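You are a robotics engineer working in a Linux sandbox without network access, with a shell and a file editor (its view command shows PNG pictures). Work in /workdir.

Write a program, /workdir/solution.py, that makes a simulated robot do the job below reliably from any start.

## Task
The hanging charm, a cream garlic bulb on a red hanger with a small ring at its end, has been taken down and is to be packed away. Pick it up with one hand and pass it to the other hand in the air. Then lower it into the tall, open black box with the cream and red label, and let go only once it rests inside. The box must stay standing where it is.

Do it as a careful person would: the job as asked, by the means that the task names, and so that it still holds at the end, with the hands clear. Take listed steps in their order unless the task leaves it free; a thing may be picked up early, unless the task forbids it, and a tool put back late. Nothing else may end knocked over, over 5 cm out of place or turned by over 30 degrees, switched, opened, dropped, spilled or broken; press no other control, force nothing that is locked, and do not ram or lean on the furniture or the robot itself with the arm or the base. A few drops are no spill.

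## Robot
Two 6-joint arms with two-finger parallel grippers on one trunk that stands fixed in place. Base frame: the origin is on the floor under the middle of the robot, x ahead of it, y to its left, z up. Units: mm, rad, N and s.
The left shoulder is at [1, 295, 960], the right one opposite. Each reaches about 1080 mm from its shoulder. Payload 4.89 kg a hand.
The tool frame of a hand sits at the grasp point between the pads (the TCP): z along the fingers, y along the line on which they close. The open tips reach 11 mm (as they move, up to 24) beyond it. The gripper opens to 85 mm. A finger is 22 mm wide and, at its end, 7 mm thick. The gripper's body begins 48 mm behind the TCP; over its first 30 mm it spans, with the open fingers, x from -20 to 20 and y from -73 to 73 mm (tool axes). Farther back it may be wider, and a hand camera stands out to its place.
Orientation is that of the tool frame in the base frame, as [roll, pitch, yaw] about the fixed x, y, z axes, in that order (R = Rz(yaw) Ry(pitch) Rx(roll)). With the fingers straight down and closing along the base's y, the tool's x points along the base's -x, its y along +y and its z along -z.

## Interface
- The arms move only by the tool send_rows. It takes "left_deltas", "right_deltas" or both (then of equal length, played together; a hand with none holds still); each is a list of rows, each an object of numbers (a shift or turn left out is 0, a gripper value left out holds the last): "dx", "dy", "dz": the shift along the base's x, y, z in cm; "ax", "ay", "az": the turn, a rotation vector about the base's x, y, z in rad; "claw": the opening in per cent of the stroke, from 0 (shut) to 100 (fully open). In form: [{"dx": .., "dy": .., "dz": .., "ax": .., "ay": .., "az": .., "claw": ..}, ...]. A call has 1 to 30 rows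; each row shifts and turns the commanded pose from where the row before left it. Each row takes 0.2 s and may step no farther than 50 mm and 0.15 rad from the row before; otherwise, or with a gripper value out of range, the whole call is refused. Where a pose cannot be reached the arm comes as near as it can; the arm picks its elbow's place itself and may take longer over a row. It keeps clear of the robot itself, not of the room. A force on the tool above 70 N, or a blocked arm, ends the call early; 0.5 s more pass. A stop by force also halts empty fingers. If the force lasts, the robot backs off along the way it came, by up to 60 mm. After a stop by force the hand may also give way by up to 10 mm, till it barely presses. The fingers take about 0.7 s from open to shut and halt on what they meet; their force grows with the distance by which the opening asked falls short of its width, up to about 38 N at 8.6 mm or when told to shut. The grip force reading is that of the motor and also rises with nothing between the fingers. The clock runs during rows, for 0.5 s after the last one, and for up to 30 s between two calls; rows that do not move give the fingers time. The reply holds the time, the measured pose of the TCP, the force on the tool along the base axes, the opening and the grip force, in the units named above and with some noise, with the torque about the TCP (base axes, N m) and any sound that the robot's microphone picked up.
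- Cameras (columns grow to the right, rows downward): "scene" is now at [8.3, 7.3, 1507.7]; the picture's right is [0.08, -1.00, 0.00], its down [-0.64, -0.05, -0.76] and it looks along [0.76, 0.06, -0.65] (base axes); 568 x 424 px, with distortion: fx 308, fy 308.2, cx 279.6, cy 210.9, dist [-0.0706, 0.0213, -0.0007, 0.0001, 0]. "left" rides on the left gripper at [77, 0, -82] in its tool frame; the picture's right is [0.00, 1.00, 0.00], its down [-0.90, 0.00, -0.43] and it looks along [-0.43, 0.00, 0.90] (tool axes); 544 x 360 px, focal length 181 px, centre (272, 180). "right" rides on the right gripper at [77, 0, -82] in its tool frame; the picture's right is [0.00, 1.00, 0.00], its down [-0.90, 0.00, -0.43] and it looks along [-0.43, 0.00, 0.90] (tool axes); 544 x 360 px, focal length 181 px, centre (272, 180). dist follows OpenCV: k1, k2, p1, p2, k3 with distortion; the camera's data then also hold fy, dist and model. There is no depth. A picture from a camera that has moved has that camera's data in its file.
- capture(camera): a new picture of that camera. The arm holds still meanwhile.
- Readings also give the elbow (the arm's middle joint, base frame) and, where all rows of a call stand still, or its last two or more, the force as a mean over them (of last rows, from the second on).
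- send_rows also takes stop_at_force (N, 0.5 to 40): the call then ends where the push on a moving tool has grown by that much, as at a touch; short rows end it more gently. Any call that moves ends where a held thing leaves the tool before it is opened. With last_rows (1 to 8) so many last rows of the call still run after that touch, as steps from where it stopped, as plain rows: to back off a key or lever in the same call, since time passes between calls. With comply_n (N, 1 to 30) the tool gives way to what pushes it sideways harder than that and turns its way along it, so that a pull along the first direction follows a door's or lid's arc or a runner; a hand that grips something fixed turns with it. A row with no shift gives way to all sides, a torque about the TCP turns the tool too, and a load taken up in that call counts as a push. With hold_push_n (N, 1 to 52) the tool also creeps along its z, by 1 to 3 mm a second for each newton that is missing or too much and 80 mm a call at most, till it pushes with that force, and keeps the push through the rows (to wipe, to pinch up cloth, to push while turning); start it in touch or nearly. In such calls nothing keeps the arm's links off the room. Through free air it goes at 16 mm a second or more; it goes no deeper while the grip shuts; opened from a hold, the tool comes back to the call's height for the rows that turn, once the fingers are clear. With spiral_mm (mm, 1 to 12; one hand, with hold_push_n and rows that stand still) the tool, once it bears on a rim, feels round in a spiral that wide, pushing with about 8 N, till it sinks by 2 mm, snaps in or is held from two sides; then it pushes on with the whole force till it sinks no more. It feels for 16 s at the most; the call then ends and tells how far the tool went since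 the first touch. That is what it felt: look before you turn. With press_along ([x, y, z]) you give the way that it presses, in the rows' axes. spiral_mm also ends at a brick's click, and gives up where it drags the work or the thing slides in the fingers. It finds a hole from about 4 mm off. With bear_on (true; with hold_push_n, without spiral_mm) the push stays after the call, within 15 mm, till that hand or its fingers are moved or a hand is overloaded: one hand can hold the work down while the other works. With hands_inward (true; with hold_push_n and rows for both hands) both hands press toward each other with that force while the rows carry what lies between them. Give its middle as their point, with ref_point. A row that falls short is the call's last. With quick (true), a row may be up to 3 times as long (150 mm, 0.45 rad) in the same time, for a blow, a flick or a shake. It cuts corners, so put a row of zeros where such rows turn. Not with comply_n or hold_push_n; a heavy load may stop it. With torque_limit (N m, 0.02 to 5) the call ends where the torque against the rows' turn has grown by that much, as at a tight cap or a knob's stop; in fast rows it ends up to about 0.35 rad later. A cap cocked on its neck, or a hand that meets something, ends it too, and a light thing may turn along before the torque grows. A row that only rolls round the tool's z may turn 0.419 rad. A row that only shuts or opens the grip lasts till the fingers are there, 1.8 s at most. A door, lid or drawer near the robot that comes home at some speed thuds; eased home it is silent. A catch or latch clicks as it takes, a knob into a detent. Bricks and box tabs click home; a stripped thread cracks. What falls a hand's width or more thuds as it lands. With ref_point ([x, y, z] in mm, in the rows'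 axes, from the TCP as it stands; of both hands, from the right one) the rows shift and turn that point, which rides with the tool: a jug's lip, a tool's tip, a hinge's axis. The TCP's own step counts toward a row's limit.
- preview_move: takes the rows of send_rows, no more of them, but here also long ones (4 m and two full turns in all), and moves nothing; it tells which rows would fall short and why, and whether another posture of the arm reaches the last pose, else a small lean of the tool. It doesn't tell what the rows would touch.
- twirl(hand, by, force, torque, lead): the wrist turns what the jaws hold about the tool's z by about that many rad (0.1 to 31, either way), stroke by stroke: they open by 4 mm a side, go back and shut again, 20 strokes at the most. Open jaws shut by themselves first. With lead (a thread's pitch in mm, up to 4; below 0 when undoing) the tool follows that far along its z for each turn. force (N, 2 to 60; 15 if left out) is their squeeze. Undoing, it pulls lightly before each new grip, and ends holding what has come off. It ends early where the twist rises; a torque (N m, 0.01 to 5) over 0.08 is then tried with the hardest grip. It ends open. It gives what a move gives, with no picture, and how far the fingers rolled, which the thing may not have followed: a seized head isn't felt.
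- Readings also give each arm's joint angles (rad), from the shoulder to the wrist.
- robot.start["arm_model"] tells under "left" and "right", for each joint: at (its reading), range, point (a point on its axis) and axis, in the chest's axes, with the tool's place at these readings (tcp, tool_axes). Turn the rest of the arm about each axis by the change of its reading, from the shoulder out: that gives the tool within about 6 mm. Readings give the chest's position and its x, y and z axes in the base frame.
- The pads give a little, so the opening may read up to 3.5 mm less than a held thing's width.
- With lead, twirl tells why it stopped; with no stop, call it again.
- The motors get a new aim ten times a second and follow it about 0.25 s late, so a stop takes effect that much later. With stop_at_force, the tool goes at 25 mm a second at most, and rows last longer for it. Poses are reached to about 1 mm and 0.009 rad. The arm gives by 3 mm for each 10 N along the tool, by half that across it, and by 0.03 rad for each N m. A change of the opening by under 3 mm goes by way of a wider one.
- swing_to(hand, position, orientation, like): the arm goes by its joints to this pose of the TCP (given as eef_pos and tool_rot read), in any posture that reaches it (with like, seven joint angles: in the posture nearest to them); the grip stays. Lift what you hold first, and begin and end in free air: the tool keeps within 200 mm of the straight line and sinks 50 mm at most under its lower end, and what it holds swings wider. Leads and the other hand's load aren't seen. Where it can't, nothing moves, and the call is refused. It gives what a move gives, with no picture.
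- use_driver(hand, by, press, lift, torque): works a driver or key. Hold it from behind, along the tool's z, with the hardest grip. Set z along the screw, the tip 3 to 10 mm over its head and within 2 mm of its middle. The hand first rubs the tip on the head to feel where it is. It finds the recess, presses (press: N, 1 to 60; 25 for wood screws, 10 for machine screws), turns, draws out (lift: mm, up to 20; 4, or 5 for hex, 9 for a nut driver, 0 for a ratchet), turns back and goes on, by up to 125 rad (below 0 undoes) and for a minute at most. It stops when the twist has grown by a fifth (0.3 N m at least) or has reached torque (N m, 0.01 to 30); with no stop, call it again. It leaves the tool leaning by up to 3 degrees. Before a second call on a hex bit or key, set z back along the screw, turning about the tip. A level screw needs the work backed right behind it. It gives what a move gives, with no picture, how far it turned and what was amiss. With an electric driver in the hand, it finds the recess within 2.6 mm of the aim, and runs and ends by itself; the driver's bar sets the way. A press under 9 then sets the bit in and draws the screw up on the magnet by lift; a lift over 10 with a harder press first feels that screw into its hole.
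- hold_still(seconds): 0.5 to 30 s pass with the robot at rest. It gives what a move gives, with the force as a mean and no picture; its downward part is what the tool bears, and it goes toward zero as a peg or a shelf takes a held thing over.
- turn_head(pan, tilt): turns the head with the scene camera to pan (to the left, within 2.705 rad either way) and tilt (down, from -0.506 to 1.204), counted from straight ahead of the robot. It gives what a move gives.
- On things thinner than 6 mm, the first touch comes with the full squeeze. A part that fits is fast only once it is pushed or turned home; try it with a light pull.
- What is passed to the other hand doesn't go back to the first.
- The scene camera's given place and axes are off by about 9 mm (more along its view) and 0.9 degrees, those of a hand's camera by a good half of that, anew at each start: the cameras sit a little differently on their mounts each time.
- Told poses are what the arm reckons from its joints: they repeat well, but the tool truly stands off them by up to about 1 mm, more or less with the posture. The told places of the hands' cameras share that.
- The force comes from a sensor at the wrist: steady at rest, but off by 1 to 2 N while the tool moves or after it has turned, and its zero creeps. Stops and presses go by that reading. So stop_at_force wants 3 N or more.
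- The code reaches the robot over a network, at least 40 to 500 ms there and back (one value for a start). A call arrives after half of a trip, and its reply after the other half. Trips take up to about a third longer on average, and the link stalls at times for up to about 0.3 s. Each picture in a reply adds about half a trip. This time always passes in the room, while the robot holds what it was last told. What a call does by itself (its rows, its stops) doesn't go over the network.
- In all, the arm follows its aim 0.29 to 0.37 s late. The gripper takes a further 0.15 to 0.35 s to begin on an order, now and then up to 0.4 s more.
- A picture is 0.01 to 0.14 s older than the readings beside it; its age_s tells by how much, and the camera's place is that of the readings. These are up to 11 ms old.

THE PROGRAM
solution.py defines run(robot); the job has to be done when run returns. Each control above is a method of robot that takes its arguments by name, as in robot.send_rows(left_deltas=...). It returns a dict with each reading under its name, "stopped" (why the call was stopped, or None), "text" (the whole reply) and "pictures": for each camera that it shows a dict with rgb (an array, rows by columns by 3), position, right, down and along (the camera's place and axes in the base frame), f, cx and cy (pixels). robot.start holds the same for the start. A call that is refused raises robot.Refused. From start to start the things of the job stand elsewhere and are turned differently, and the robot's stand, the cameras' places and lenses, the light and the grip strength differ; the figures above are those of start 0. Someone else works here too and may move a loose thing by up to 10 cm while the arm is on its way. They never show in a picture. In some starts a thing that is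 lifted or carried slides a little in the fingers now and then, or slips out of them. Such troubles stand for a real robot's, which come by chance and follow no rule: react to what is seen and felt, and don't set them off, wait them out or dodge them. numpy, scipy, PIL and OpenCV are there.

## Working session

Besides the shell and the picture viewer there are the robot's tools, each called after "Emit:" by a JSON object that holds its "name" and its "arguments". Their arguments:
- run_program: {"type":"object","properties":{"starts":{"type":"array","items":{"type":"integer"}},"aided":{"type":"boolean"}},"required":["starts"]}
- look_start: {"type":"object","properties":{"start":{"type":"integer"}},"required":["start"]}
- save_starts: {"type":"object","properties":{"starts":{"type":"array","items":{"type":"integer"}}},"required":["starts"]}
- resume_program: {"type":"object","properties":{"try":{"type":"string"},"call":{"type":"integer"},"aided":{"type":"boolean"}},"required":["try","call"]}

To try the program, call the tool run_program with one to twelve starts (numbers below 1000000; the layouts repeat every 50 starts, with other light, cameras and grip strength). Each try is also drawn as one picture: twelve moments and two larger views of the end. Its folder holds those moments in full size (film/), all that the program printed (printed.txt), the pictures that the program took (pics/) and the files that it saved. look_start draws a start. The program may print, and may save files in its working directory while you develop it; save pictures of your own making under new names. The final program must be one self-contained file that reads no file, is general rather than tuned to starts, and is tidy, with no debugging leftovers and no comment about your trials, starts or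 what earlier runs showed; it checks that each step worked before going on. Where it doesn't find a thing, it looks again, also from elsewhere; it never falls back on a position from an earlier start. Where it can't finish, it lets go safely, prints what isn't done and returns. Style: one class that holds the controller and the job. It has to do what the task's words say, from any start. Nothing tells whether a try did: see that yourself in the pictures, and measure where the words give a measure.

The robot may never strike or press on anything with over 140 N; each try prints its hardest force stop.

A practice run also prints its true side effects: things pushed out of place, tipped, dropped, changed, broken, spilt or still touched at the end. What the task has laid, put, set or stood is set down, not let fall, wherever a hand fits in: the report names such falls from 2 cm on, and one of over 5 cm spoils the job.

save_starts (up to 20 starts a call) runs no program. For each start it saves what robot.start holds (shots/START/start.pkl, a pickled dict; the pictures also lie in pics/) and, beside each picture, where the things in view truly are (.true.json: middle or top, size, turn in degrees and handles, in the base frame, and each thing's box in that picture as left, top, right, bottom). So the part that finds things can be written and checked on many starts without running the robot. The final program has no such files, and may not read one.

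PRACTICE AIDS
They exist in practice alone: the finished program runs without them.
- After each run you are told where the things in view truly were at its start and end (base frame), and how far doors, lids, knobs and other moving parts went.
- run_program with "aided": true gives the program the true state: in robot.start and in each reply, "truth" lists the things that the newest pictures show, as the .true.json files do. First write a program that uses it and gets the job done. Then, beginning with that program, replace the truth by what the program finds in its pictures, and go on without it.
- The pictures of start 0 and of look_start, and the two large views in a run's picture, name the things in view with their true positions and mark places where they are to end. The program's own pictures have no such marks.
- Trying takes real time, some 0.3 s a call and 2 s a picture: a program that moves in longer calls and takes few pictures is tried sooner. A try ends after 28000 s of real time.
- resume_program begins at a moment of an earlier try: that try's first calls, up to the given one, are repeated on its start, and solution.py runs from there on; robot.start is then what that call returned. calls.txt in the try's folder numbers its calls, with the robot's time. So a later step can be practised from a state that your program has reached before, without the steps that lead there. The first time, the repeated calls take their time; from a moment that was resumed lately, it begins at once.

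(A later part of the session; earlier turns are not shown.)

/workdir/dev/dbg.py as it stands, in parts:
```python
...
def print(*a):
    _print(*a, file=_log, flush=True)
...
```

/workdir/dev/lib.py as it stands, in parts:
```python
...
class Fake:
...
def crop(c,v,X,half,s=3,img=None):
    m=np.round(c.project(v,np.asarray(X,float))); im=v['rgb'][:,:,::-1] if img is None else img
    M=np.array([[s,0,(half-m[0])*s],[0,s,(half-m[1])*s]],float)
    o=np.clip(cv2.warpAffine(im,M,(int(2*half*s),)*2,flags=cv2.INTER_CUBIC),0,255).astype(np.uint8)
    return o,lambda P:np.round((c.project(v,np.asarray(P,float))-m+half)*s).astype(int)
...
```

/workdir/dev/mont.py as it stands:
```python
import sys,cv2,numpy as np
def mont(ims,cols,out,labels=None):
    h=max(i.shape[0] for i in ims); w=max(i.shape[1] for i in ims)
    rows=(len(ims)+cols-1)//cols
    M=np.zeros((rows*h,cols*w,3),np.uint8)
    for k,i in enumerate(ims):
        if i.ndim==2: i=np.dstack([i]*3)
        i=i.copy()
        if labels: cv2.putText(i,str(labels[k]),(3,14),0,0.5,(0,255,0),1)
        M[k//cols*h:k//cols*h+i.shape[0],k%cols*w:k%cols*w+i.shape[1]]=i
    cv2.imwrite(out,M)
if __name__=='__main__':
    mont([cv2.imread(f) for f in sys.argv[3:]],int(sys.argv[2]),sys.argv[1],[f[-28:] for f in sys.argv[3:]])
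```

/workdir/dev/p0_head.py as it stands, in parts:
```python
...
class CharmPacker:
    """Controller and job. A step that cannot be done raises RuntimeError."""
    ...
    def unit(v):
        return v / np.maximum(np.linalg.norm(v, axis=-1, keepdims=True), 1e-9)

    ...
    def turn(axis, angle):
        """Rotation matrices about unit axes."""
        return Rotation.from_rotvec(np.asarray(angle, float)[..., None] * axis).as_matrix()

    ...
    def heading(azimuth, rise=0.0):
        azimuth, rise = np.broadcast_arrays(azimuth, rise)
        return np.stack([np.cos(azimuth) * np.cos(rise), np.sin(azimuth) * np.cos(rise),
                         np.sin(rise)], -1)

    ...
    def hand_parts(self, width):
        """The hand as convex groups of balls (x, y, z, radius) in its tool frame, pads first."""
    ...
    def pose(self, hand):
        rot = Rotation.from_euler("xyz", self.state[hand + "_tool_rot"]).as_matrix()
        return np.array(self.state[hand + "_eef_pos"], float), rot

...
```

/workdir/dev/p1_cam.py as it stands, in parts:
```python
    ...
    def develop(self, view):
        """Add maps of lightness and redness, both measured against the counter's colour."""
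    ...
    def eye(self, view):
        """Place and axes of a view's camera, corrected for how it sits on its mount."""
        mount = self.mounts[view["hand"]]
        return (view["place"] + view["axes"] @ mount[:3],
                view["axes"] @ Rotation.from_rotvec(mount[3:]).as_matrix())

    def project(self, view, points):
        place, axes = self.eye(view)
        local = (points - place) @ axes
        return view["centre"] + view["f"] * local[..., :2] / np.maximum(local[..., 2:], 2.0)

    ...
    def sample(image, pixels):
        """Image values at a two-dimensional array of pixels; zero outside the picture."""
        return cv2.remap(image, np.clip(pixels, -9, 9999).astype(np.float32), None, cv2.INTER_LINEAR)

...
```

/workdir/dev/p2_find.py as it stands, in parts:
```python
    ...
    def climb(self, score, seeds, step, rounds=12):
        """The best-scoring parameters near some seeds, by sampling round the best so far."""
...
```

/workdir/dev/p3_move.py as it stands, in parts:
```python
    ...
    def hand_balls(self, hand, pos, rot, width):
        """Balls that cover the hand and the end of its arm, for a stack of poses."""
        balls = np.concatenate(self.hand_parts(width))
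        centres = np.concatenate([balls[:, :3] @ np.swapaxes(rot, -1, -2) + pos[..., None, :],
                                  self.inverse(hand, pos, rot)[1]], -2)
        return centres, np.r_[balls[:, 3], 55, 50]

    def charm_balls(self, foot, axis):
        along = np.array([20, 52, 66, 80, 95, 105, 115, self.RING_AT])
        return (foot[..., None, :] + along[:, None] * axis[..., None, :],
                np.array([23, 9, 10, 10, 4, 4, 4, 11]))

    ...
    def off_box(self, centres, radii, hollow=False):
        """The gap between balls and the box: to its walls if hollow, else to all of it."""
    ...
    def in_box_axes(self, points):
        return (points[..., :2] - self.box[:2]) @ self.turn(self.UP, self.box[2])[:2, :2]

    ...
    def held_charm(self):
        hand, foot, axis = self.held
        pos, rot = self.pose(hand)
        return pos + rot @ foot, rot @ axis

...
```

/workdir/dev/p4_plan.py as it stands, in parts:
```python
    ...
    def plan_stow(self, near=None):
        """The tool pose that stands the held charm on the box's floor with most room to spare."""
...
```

View /workdir/runs/007_start1/film.png

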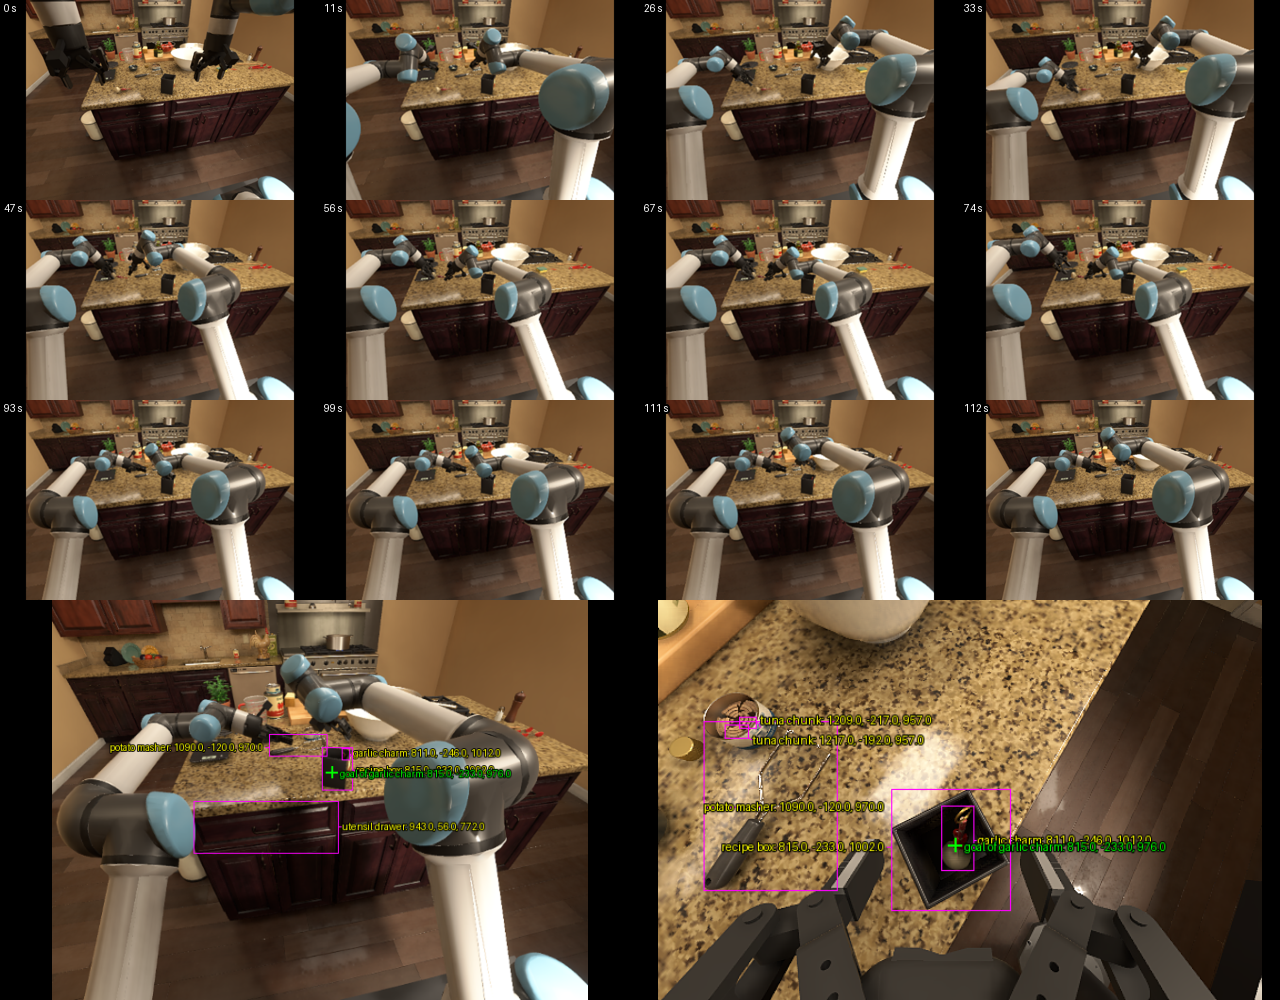

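```bash
cd /workdir/dev && cat >> lib.py <<'E'
def load(d,k):
    n=int(d.split('start')[-1].split('_')[0]); c=CharmPacker(Fake(n)); r=pickle.load(open(f'{d}/look{k:02d}.pkl','rb'))
    c.__dict__.update(r['vars']); c.state=r['state']; V=r['views']
    for v in V:
        v['rgb']=v['rgb'].astype(np.float32)
        if c.bare is not None: c.develop(v)
    return c,V,r['truth']
E
cat > t8.py <<'E'
from lib import *
import matplotlib; matplotlib.use('Agg')
import matplotlib.pyplot as plt
E
python3 -c "import matplotlib" ; grep -n "look\|==" ../runs/007_start1/log.txt | cut -c1-30 | tr '\n' ' '
cat > t8.py <<'E'
from lib import *
c,V,T=load('../runs/007_start1',11)
pos,rot=c.plan_stow()
hand,foot,axis=c.held
f,a=pos+rot@foot,rot@axis
names=['pad','pad','tipb','tipb','elbow','elbow','inner','inner','outer','outer','palm','wrist','plug','cam']
for w in (6.7,19.7):
  print(w)
  for n,p in zip(names,c.hand_parts(w)):
    print(n,[round(float(c.off_box((b[:3]@rot.T+pos)[None],b[3:],True)),1) for b in p])
cb=c.charm_balls(f,a); print([round(float(c.off_box(cb[0][k][None],cb[1][k:k+1],True)),1) for k in range(8)])
print(pos,c.top+125, c.in_box_axes(pos), c.in_box_axes(f+17*a), c.in_box_axes(f+131*a), c.in_box_axes(pos+rot[:,1])-c.in_box_axes(pos))
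E
python3 t8.py
```

```text
1:== survey 3:look 1 5:look 2 7:look 3 11:== pick 13:look 4 17:look 5 21:look 6 23:== pass_over 26:look 7 29:look 8 32:look 9 35:look 10 41:== stow 45:look 11 53:look 12 59:look 13 stow plan [2.83] [21.32 38.91] [ 0.24  0.61  0.81  1.66  2.21 -2.01]
6.7
pad [33.8, 29.0, 23.3, 30.4, 24.6, 18.8, 26.1, 20.3, 14.5, 21.8, 16.0, 10.2, 17.5, 11.6, 5.8]
pad [25.1, 22.2, 19.6, 22.7, 19.9, 17.0, 20.3, 17.5, 14.6, 17.9, 15.1, 12.2, 15.5, 12.7, 9.9]
tipb [27.4, 29.4, 26.9, 28.8, 26.8, 23.6, 27.7, 24.2, 20.7, 25.1, 21.6, 18.1, 22.5, 19.0, 15.5]
tipb [19.3, 19.2, 18.4, 18.9, 17.2, 16.0, 17.4, 15.7, 14.1, 16.0, 14.3, 12.6, 14.5, 12.8, 11.1]
elbow [27.0, 30.4, 26.0, 22.5, 26.2, 25.3, 18.1, 22.1, 24.7, 13.7, 18.1, 23.3, 9.6, 14.5, 20.1]
elbow [17.4, 20.2, 19.2, 14.5, 17.2, 16.8, 11.7, 14.4, 14.9, 9.1, 11.9, 13.5, 6.8, 10.0, 12.8]
inner [22.9, 29.9, 23.3, 16.4, 28.7, 35.8, 16.6, 30.1, 41.5, 23.6, 35.5, 47.9, 34.1, 44.0, 55.3]
inner [13.0, 19.7, 18.8, 7.2, 20.8, 29.1, 12.6, 24.5, 37.4, 23.6, 33.0, 44.1, 35.6, 43.8, 53.4]
outer [9.1, 14.0, 19.6, 6.3, 12.7, 19.2, 12.2, 17.9, 23.7, 20.8, 25.6, 31.0, 31.1, 35.1, 39.6]
outer [6.3, 9.5, 12.3, 7.0, 14.1, 18.5, 14.4, 20.1, 25.8, 23.6, 27.9, 33.4, 34.0, 37.1, 41.4]
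palm [29.7, 26.5, 26.0, 33.1]
wrist [43.9, 75.3, 107.6, 140.6, 174.3]
plug [26.3, 43.5, 33.8, 50.7]
cam [98.0, 98.9]
19.7
pad [30.2, 26.1, 20.4, 27.5, 21.7, 15.9, 23.2, 17.4, 11.6, 18.9, 13.1, 7.3, 14.5, 8.7, 2.9]
pad [19.3, 16.5, 13.9, 16.9, 14.1, 11.3, 14.5, 11.7, 8.9, 12.1, 9.3, 6.5, 9.8, 6.9, 4.1]
tipb [21.6, 23.7, 24.1, 23.0, 23.9, 20.8, 24.5, 21.3, 17.8, 22.2, 18.7, 15.2, 19.6, 16.1, 12.6]
tipb [14.7, 13.7, 13.2, 13.1, 11.5, 10.5, 11.7, 10.0, 8.3, 10.2, 8.5, 6.8, 8.8, 7.1, 5.4]
elbow [21.2, 24.7, 23.2, 16.7, 20.5, 22.6, 12.3, 16.5, 21.6, 8.0, 12.8, 18.3, 4.0, 9.6, 15.6]
elbow [14.4, 14.7, 14.3, 11.5, 11.9, 12.5, 8.8, 9.4, 11.3, 6.3, 7.6, 10.8, 4.3, 6.7, 11.2]
inner [18.8, 24.2, 20.8, 16.5, 24.8, 34.0, 17.5, 29.5, 39.7, 23.8, 35.8, 47.2, 34.1, 44.0, 55.3]
inner [10.0, 14.2, 14.6, 5.5, 19.2, 26.5, 12.6, 24.0, 36.7, 23.6, 33.0, 44.0, 35.6, 43.8, 53.4]
outer [3.5, 9.1, 15.1, 5.5, 11.5, 17.8, 13.7, 19.1, 24.8, 23.8, 28.2, 33.2, 34.6, 38.4, 42.8]
outer [3.8, 6.2, 10.7, 7.5, 13.5, 18.8, 16.2, 21.5, 27.1, 26.5, 30.3, 35.5, 37.6, 40.4, 44.4]
palm [29.7, 26.5, 26.0, 33.1]
wrist [43.9, 75.3, 107.6, 140.6, 174.3]
plug [26.3, 43.5, 33.8, 50.7]
cam [98.0, 98.9]
[3.5, 22.9, 19.8, 17.7, 20.6, 17.3, 13.9, 2.1]
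[ 815.64 -247.13 1055.61] 1065.9027985506054 [-7.65 11.34] [12.47  3.44] [-25.36  20.38] [0.46 0.89]Traceback (most recent call last):
  File "<string>", line 1, in <module>
    import matplotlib
ModuleNotFoundError: No module named 'matplotlib'
```

```bash
cd /workdir/dev && cat > t8.py <<'E'
from lib import *
import io,contextlib
for slant,gx,gz,s0 in ((0.52,0,15,104),(0.7,2,15,104),(0.8,3,15,104),(0.8,3,16,105),(0.9,4,15,105),(1.0,5,14,105),(1.0,3,14,105)):
  a=np.array([np.cos(slant),0,-np.sin(slant)]); g=np.array([gx,0,gz]); n=np.array([np.sin(slant),0,np.cos(slant)])
  t,ph=np.meshgrid(np.linspace(0,6.28,60),np.linspace(0,3.14,30))
  P=g+(131-s0)*a+9.7*(np.cos(t)[...,None]*a+np.sin(t)[...,None]*(np.cos(ph)[...,None]*n+np.sin(ph)[...,None]*[0,1,0]))
  inter=np.minimum(11+1.3-P[...,0],np.abs(P[...,1])+1.3-3.35).max()
  out=[]
  for r in (1,4,5,6,11):
    k=max(int(f[-6:-4]) for f in glob.glob(f'../runs/007_start{r}/look*.pkl'))
    c,V,T=load(f'../runs/007_start{r}',k)
    c.held=('right',g-s0*a,a); c.RELEASE=9
    b=io.StringIO()
    with contextlib.redirect_stdout(b): c.plan_stow()
    out.append(b.getvalue()[10:].split('] [')[:2])
  print(slant,gx,gz,'cover',round(s0-(24-gz)/np.sin(slant),1),round(s0+(11-gx)/np.cos(slant),1),'corner',round((np.array([11,0,24])-g)@n,1),'ring',round(inter,1),out)
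E
python3 t8.py
cat > t9.py <<'E'
from lib import *
ims=[]
for r,k in ((1,5),(1,7),(1,10),(1,11),(2,10),(2,11)):
    c,V,T=load(f'../runs/007_start{r}',k)
    f,a=c.held_charm() if c.held else c.charm
    for v in V:
        ims.append(crop(c,v,f+85*a,90,2)[0])
mont(ims,4,'../view/a.png')
E
python3 t9.py
```

```text
0.52 0 15 cover 85.9 116.7 corner 13.3 ring -1.5 [['[8.5', '19.98 51.35'], ['[3.82', '20.55 39.66'], ['[3.9', '11.47 52.63'], ['[8.59', '19.99 51.61'], ['[3.75', '20.44 39.79']]
0.7 2 15 cover 90.0 115.8 corner 12.7 ring -0.7 [['[9.76', '14.85 45.72'], ['[5.86', '14.62 35.6 '], ['[4.04', ' 9.85 45.9 '], ['[9.74', '15.73 43.56'], ['[6.38', '23.3  26.96']]
0.8 3 15 cover 91.5 115.5 corner 12.0 ring -0.1 [['[10.2', '16.92 42.37'], ['[6.21', ' 9.54 34.8 '], ['[4.19', ' 8.46 42.81'], ['[10.23', '17.19 39.92'], ['[7.98', '20.22 24.38']]
0.8 3 16 cover 93.8 116.5 corner 11.3 ring 0.4 [['[10.63', '15.03 39.29'], ['[6.94', ' 8.63 35.62'], ['[4.36', ' 8.43 43.07'], ['[10.59', '15.18 39.4 '], ['[8.73', '18.77 25.88']]
0.9 4 15 cover 93.5 116.3 corner 11.1 ring 1.2 [['[10.77', '10.97 34.41'], ['[6.44', ' 3.72 34.76'], ['[4.37', ' 8.09 39.27'], ['[10.73', '12.75 35.13'], ['[9.72', '16.13 22.82']]
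1.0 5 14 cover 93.1 116.1 corner 10.5 ring 2.0 [['[10.16', ' 9.46 31.28'], ['[4.06', ' 2.26 34.17'], ['[4.33', ' 8.17 33.59'], ['[10.9', '12.36 29.41'], ['[10.6', '12.97 20.63']]
1.0 3 14 cover 93.1 119.8 corner 12.1 ring 3.2 [['[10.89', '13.02 31.5 '], ['[5.03', ' 1.47 33.61'], ['[3.85', '10.72 26.22'], ['[11.01', '12.17 29.12'], ['[10.81', '12.31 21.1 ']]
```

View /workdir/view/a.png

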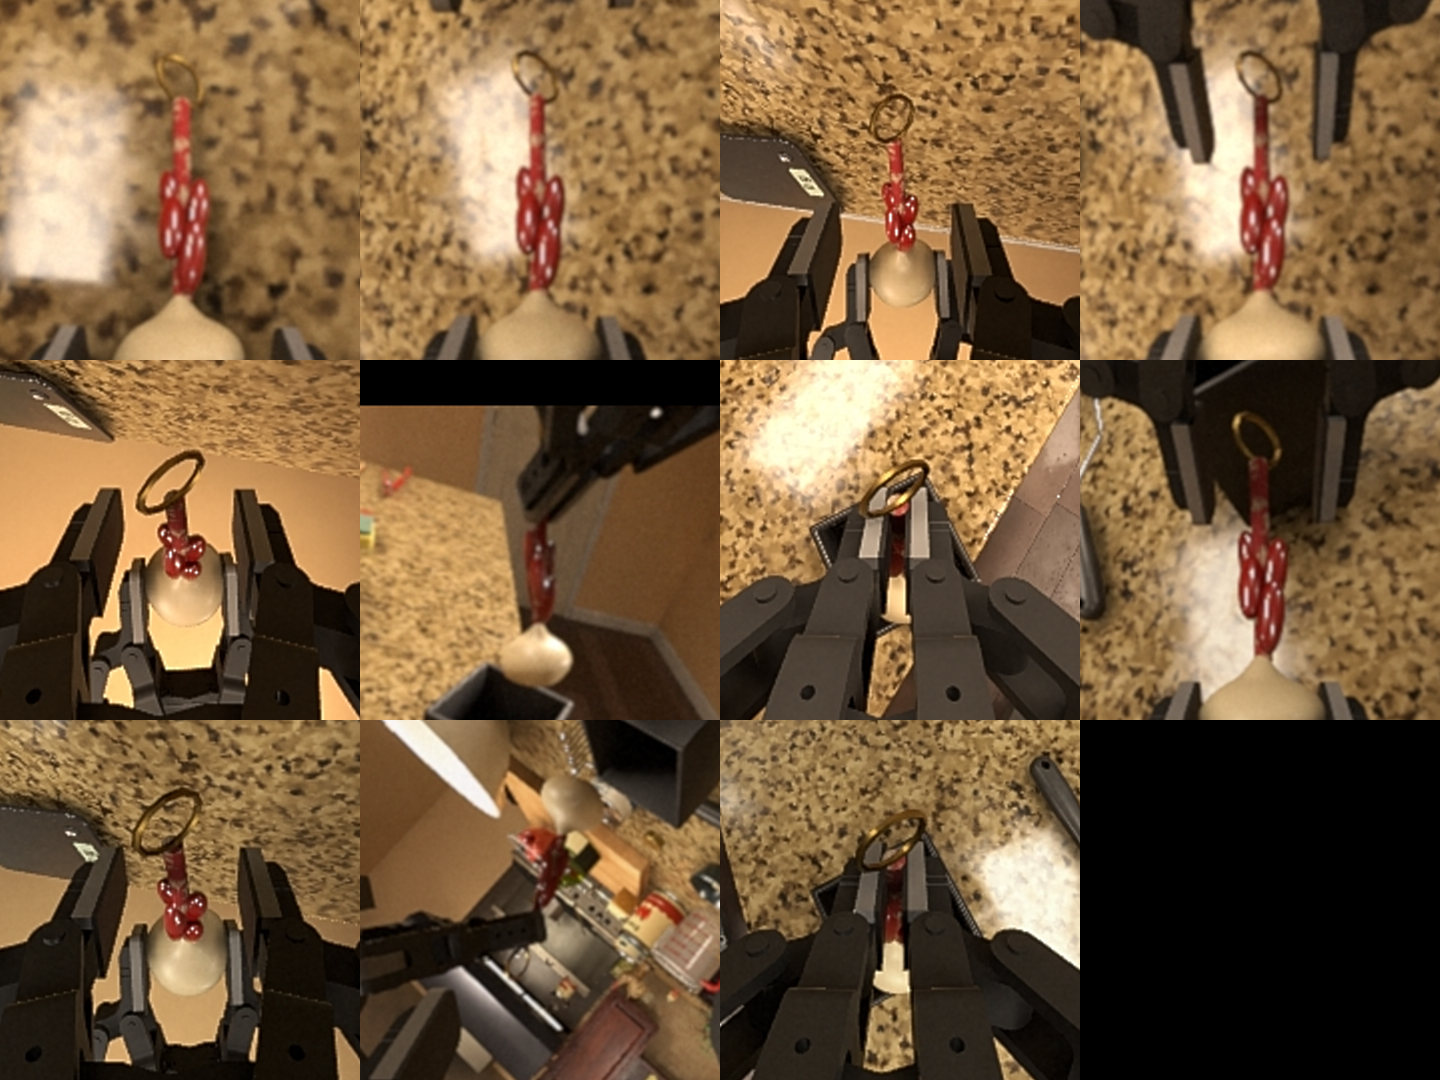

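```bash
cd /workdir/dev && grep '^  #' ../runs/007_start1/log.txt | cut -c1-250; cat > t8.py <<'E'
from lib import *
c,V,T=load('../runs/007_start5',8)
def plan(self,rise,REL):
        hand, foot, axis = self.held
        side = self.unit(np.cross(self.UP, axis))
        upright = np.array([np.cross(side, axis), side, axis])
        opening = 6.7+REL
        def poses(x):
            tilt = Rotation.from_rotvec(x[:, :3] * [1, 1, 0]).as_matrix()
            rot = tilt @ self.turn(self.UP, x[:, 2]) @ upright
            axes = tilt[..., 2]
            rest = np.hypot(self.BULB_AT * axes[:, 2], self.BULB_RADIUS * np.hypot(*axes[:, :2].T))
            feet = np.c_[self.box[:2] + x[:, 3:], self.top + self.BOX_WALL + rest] - self.BULB_AT * axes
            return feet - rot @ foot, rot, feet, axes
        def gaps(pos, rot, feet, axes):
            hand_gap = self.off_box(*self.hand_balls(hand, pos - 2 * self.UP, rot, opening), hollow=True)
            return np.minimum(hand_gap, self.off_box(*self.charm_balls(feet, axes), hollow=True) + 1)
        def score(x):
            pos, rot, feet, axes = poses(x)
            slack = np.minimum(self.slack(hand, pos, rot), self.slack(hand, pos + rise * self.UP, rot))
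            return (np.minimum(gaps(pos, rot, feet, axes), 14) - (np.maximum(0.2 - slack, 0) / 0.1) ** 2 - 20 * (slack < 0))
        seeds = self.random.uniform(-1, 1, (4000, 5)) * [0.4, 0.4, np.pi, 12, 12]
        best = poses(self.climb(score, seeds, [0.06, 0.06, 0.1, 3, 3],16)[0][None])
        return f"{gaps(*best)[0]:4.1f}/{np.degrees(np.arccos(best[3][0,2])):2.0f}/{np.degrees(np.arccos(-best[1][0,2,2])):2.0f}"+('!' if self.slack(hand,best[0]+rise*self.UP,best[1])[0]<0 else ' ')
for slant,gx,gz,s0 in ((0.8,3,16,105),(0.65,2,17,106)):
  a=np.array([np.cos(slant),0,-np.sin(slant)]); g=np.array([gx,0,gz]); c.held=('right',g-s0*a,a)
  for rise in (148,20):
    print(slant,rise)
    for x in (780,840,880,920,960,1000):
      out=[]
      for yaw in (0,0.4,0.8,1.2,1.57):
        c.box=np.array([x,-120,yaw]); out.append(plan(c,rise,9))
      print(x,*out)
E
python3 t8.py
```

```text
  #1 send_rows t=3.6 L[720.5, 170.2, 1279.9] w85.1 F[-0.1, 0.7, -0.2] R[720.2, -170.6, 1280.0] w85.1 F[0.4, 0.6, 0.6]
  #4 send_rows t=11.0 L[800.7, 149.7, 1180.6] w85.1 F[-3.2, 1.6, -1.0] R[800.9, -149.6, 1181.0] w85.1 F[-1.4, -2.4, -4.5]
  #7 send_rows t=16.4 L[779.7, 259.7, 1190.5] w85.1 F[-2.3, 1.3, -0.9] R[779.9, -260.3, 1189.8] w85.1 F[-0.5, -1.6, -3.0]
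  #10 send_rows t=25.6 L[874.4, 186.3, 1039.4] w64.4 F[-2.4, 1.4, -0.8] R[779.9, -260.4, 1189.8] w85.1 F[0.0, -2.2, -2.7]
  #13 send_rows t=32.7 L[876.0, 156.4, 970.9] w64.4 F[0.4, 0.0, 0.4] R[779.8, -260.3, 1189.8] w85.1 F[-0.4, -1.3, -3.4]
  #15 send_rows t=35.8 L[876.0, 156.5, 971.2] w43.2 F[0.4, 0.2, 0.4] R[779.8, -260.3, 1189.8] w85.1 F[-0.5, -1.9, -3.4]
  #16 send_rows t=38.9 L[874.7, 187.4, 1040.1] w43.2 F[0.7, -0.4, -0.1] R[779.9, -260.2, 1189.8] w85.1 F[-0.7, -2.1, -3.8]
  #18 send_rows t=47.0 L[888.4, 164.5, 1086.5] w43.2 F[0.0, 0.2, -0.8] R[852.1, 25.2, 1117.2] w40.3 F[4.8, 4.4, 4.4]
  #19 send_rows t=49.0 L[889.8, 162.7, 1089.8] w43.2 F[0.3, 0.0, -0.4] R[856.2, 43.7, 1112.6] w40.3 F[5.1, 5.0, 4.0]
  #22 send_rows t=55.7 L[889.8, 162.8, 1089.8] w43.2 F[0.5, 0.1, 0.0] R[876.6, 63.7, 1068.0] w40.3 F[1.5, 1.0, 0.9]
  #25 send_rows t=59.6 L[889.8, 162.7, 1089.8] w43.2 F[1.1, 0.6, 0.2] R[875.9, 66.9, 1062.3] w40.3 F[0.0, 0.8, -0.1]
  #28 send_rows t=63.2 L[889.8, 162.7, 1089.8] w43.2 F[0.5, 0.6, 0.2] R[876.6, 65.8, 1065.2] w40.3 F[-0.1, -0.4, -0.5]
  #31 send_rows t=66.7 L[889.8, 162.7, 1089.8] w43.2 F[0.1, 0.2, -0.4] R[875.1, 64.1, 1065.4] w40.3 F[0.2, -0.3, 0.4]
  #32 send_rows t=69.0 L[889.6, 162.7, 1089.7] w43.2 F[0.1, 0.2, -0.4] R[875.4, 64.1, 1065.3] w6.8 F[0.8, 0.2, 1.2]
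  #33 send_rows t=71.1 L[889.6, 162.7, 1089.7] w70.4 F[0.5, 0.4, 0.5] R[875.3, 64.1, 1065.3] w6.8 F[0.3, -0.5, 0.2]
  #34 send_rows t=74.0 L[879.4, 191.3, 1141.0] w70.4 F[0.6, 0.2, -0.9] R[875.4, 64.1, 1065.0] w6.8 F[0.1, 0.6, 0.2]
  #35 send_rows t=81.3 L[835.2, -66.2, 1128.4] w85.1 F[-1.3, -0.1, 0.6] R[816.5, -247.0, 1203.8] w6.8 F[-3.9, -3.8, -0.1]
  #38 send_rows t=86.3 L[835.2, -66.3, 1128.4] w85.1 F[-0.7, -0.1, 0.8] R[815.1, -244.0, 1205.1] w6.8 F[-4.0, -3.6, -0.2]
  #39 send_rows t=93.4 L[835.2, -66.3, 1128.4] w85.1 F[-1.0, -0.2, 0.4] R[815.1, -244.2, 1068.3] w6.8 F[-0.6, 0.2, -0.1]
  #40 send_rows t=97.5 L[835.1, -66.3, 1128.5] w85.1 F[-1.2, -0.1, 0.1] R[815.1, -244.3, 1055.6] w6.8 F[0.9, -0.6, 0.7] stopped in row 16 (right hand): the force on the tool changed by as much as was asked; the commanded pose now lies on the row's li
  #43 send_rows t=101.6 L[835.2, -66.3, 1128.4] w85.1 F[-0.7, -0.3, 0.3] R[815.1, -244.3, 1055.6] w20.0 F[0.9, -0.1, -0.1]
  #44 send_rows t=104.9 L[835.2, -66.3, 1128.4] w85.1 F[-1.0, 0.6, 0.0] R[805.1, -228.5, 1079.2] w20.0 F[0.4, 0.1, -0.4]
  #45 send_rows t=107.6 L[835.2, -66.3, 1128.4] w85.1 F[-0.9, 0.8, 0.0] R[804.8, -229.1, 1149.8] w20.0 F[0.8, 0.0, -0.2]
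  #46 send_rows t=110.1 L[835.2, -66.3, 1128.4] w85.1 F[-0.6, 0.5, 0.0] R[804.9, -229.1, 1149.6] w84.8 F[1.0, -0.1, -0.4]
0.8 148
780  8.8/19/26   8.7/19/25   8.8/16/29   8.8/19/26   8.8/19/26 
840  8.7/16/28   8.7/16/28   8.8/16/28   8.8/16/29   8.8/19/26 
880  8.8/16/28   8.8/16/28   8.5/16/28   8.7/16/28   8.8/19/26 
920  8.2/13/31   7.8/14/32   8.1/13/31   7.4/11/34   7.8/14/31 
960  5.5/ 5/39   5.6/ 9/39   5.6/ 5/40   3.6/ 4/40   5.0/ 8/39 
1000 -3.0/36/65  -0.2/ 0/44  -3.0/27/45  -3.0/27/43  -3.4/16/50 
0.8 20
780  8.8/16/29   8.8/16/28   8.8/19/26   8.9/18/26   8.8/16/28 
840  8.8/18/26   8.8/19/26   8.5/16/28   8.8/16/29   8.8/18/26 
880  8.8/19/26   8.7/18/26   8.8/19/26   8.8/16/29   8.7/18/26 
920  8.8/18/26   8.8/16/28   8.7/16/29   8.8/16/28   8.7/16/29 
960  8.7/16/28   8.6/15/29   8.6/16/28   8.6/15/29   8.8/18/27 
1000  7.0/ 9/35   7.0/11/35   7.0/ 9/36   5.4/ 8/36   6.8/11/35 
0.65 148
780  7.0/23/30   6.9/20/33   7.2/23/30   6.9/17/36   7.2/23/30 
840  6.9/17/36   7.1/22/31   7.2/23/30   6.9/17/36   7.2/23/30 
880  6.5/17/35   6.9/17/36   7.2/23/30   6.7/16/36   7.2/24/30 
920  6.5/16/37   6.9/17/36   6.8/17/36   6.9/17/36   7.1/21/32 
960  5.8/13/40   5.6/15/40   6.2/13/40   4.5/10/43   5.5/14/40 
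1000 -3.0/28/45   2.1/ 6/48  -0.9/ 7/47  -1.8/ 6/46   2.5/ 4/49 
0.65 20
780  7.2/23/30   6.8/16/37   6.8/16/37   7.2/22/31   7.1/21/32 
840  7.2/24/30   7.2/23/30   7.2/22/31   6.6/17/36   6.9/17/36 
880  6.9/21/33   7.2/23/30   7.2/22/31   6.9/17/36   7.2/24/29 
920  7.2/23/30   6.9/17/36   6.9/17/36   6.8/16/37   7.2/23/30 
960  6.6/17/35   6.9/17/36   6.7/17/36   6.9/17/36   6.9/21/32 
1000  5.8/16/38   6.4/19/35   6.9/17/36   6.1/14/39   6.4/18/36 
```

```bash
cd /workdir/dev && cat > ds.py <<'E'
from lib import *
def dataset(dirs):
    """(run, k, kind, c, views, true foot, true axis); the true pose is carried along with the hands."""
    for d in dirs:
        P=None; prev=None
        for f in sorted(glob.glob(d+'/look*.pkl'))[3:]:
            k=int(f[-6:-4]); c,V,T=load(d,k); t=T.get('garlic charm')
            if P is None:
                a=c.heading(np.radians(-86.1),np.radians(90-t['tilt'])); P=(t['centre']-71*a,a)
            if c.held:
                h=c.held[0]; p0,r0=prev[h]; p1,r1=c.pose(h); R=r1@r0.T; P=(p1+R@(P[0]-p0),R@P[1])
            prev={h:c.pose(h) for h in c.HANDS}
            kind='lying' if c.charm else 'end' if not c.held else 'bulb' if c.held[0]=='left' else 'stem'
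            if kind=='stem' and P[0][2]<1000: kind='in'
            yield d,k,kind+str(len(V)),c,V,P,T
if __name__=='__main__':
    A={}
    for d,k,kind,c,V,P,T in dataset(sorted(glob.glob('../runs/007_*'))):
        t=T.get('garlic charm')
        if d[-2:] in('t1','t7','t3'): print(d,k,kind,P[0]+71*P[1]-t['centre'],round(np.degrees(np.arccos(P[1][2]))-t['tilt'],1))
        if kind[:3] in('end','in2'): continue
        for v in V:
            s,r=np.meshgrid(np.arange(-10,150,0.5),np.arange(-30,30.1,0.5)); f,a=P; f=t['centre']-71*a
            ac=c.unit(np.cross(a,f-c.eye(v)[0])); X=f+s[...,None]*a+r[...,None]*ac; px=c.project(v,X)
            A.setdefault((kind,v['hand']),[]).append(np.r_[c.sample(v['tone'],px)[...,::-1]*[80,120,150],255*np.dstack([c.sample(v['red'],px)]*3)])
    ims=[]
    for k,a in A.items():
        im=np.clip(np.mean(a,0),0,255).astype(np.uint8)
        for s in range(0,150,10): im[118:125,(s+10)*2]=(0,255,0) if s%50 else (0,0,255)
        ims.append(cv2.resize(im,None,fx=1.5,fy=1.5))
    mont(ims,3,'../view/a.png',[str(k) for k in A])
E
python3 ds.py
```

```text
../runs/007_start1 4 lying2 [0. 0. 0.] 0.0
../runs/007_start1 5 lying1 [0. 0. 0.] 0.0
../runs/007_start1 6 bulb1 [0.5  0.02 1.08] 0.1
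../runs/007_start1 7 bulb2 [ 0.52 -0.04  0.91] 0.1
../runs/007_start1 8 bulb2 [0.52 0.06 0.91] 0.1
../runs/007_start1 9 bulb2 [ 0.52 -0.04  0.91] 0.1
../runs/007_start1 10 bulb2 [ 0.52 -0.04  0.91] 0.1
../runs/007_start1 11 stem2 [-1.24  0.11  1.95] 1.6
../runs/007_start1 12 in2 [-1.02 -0.22  1.75] 1.2
../runs/007_start1 13 end2 [1.98 3.78 2.75] 0.2
../runs/007_start3 4 lying2 [0. 0. 0.] 0.0
../runs/007_start3 5 lying1 [0. 0. 0.] 0.0
../runs/007_start3 6 bulb1 [1.35 0.04 1.41] -0.3
../runs/007_start3 7 bulb2 [0.19 0.5  1.48] 0.4
../runs/007_start3 8 bulb2 [0.19 0.4  1.38] 0.4
../runs/007_start3 9 bulb2 [0.19 0.4  1.38] 0.4
../runs/007_start3 10 stem2 [-0.07  3.28 -0.52] -0.5
../runs/007_start3 11 in2 [-0.84  2.9   0.04] -0.6
../runs/007_start3 12 end2 [-1.84  9.9   1.04] -0.6
../runs/007_start7 4 lying2 [0. 0. 0.] 0.0
../runs/007_start7 5 lying1 [0. 0. 0.] 0.0
../runs/007_start7 6 bulb1 [1.52 0.82 0.71] -0.4
../runs/007_start7 7 bulb2 [-1.86  0.48 -0.37] 1.0
../runs/007_start7 8 bulb2 [-1.86  0.38 -0.37] 1.0
../runs/007_start7 9 bulb2 [-1.86  0.48 -0.37] 1.0
```

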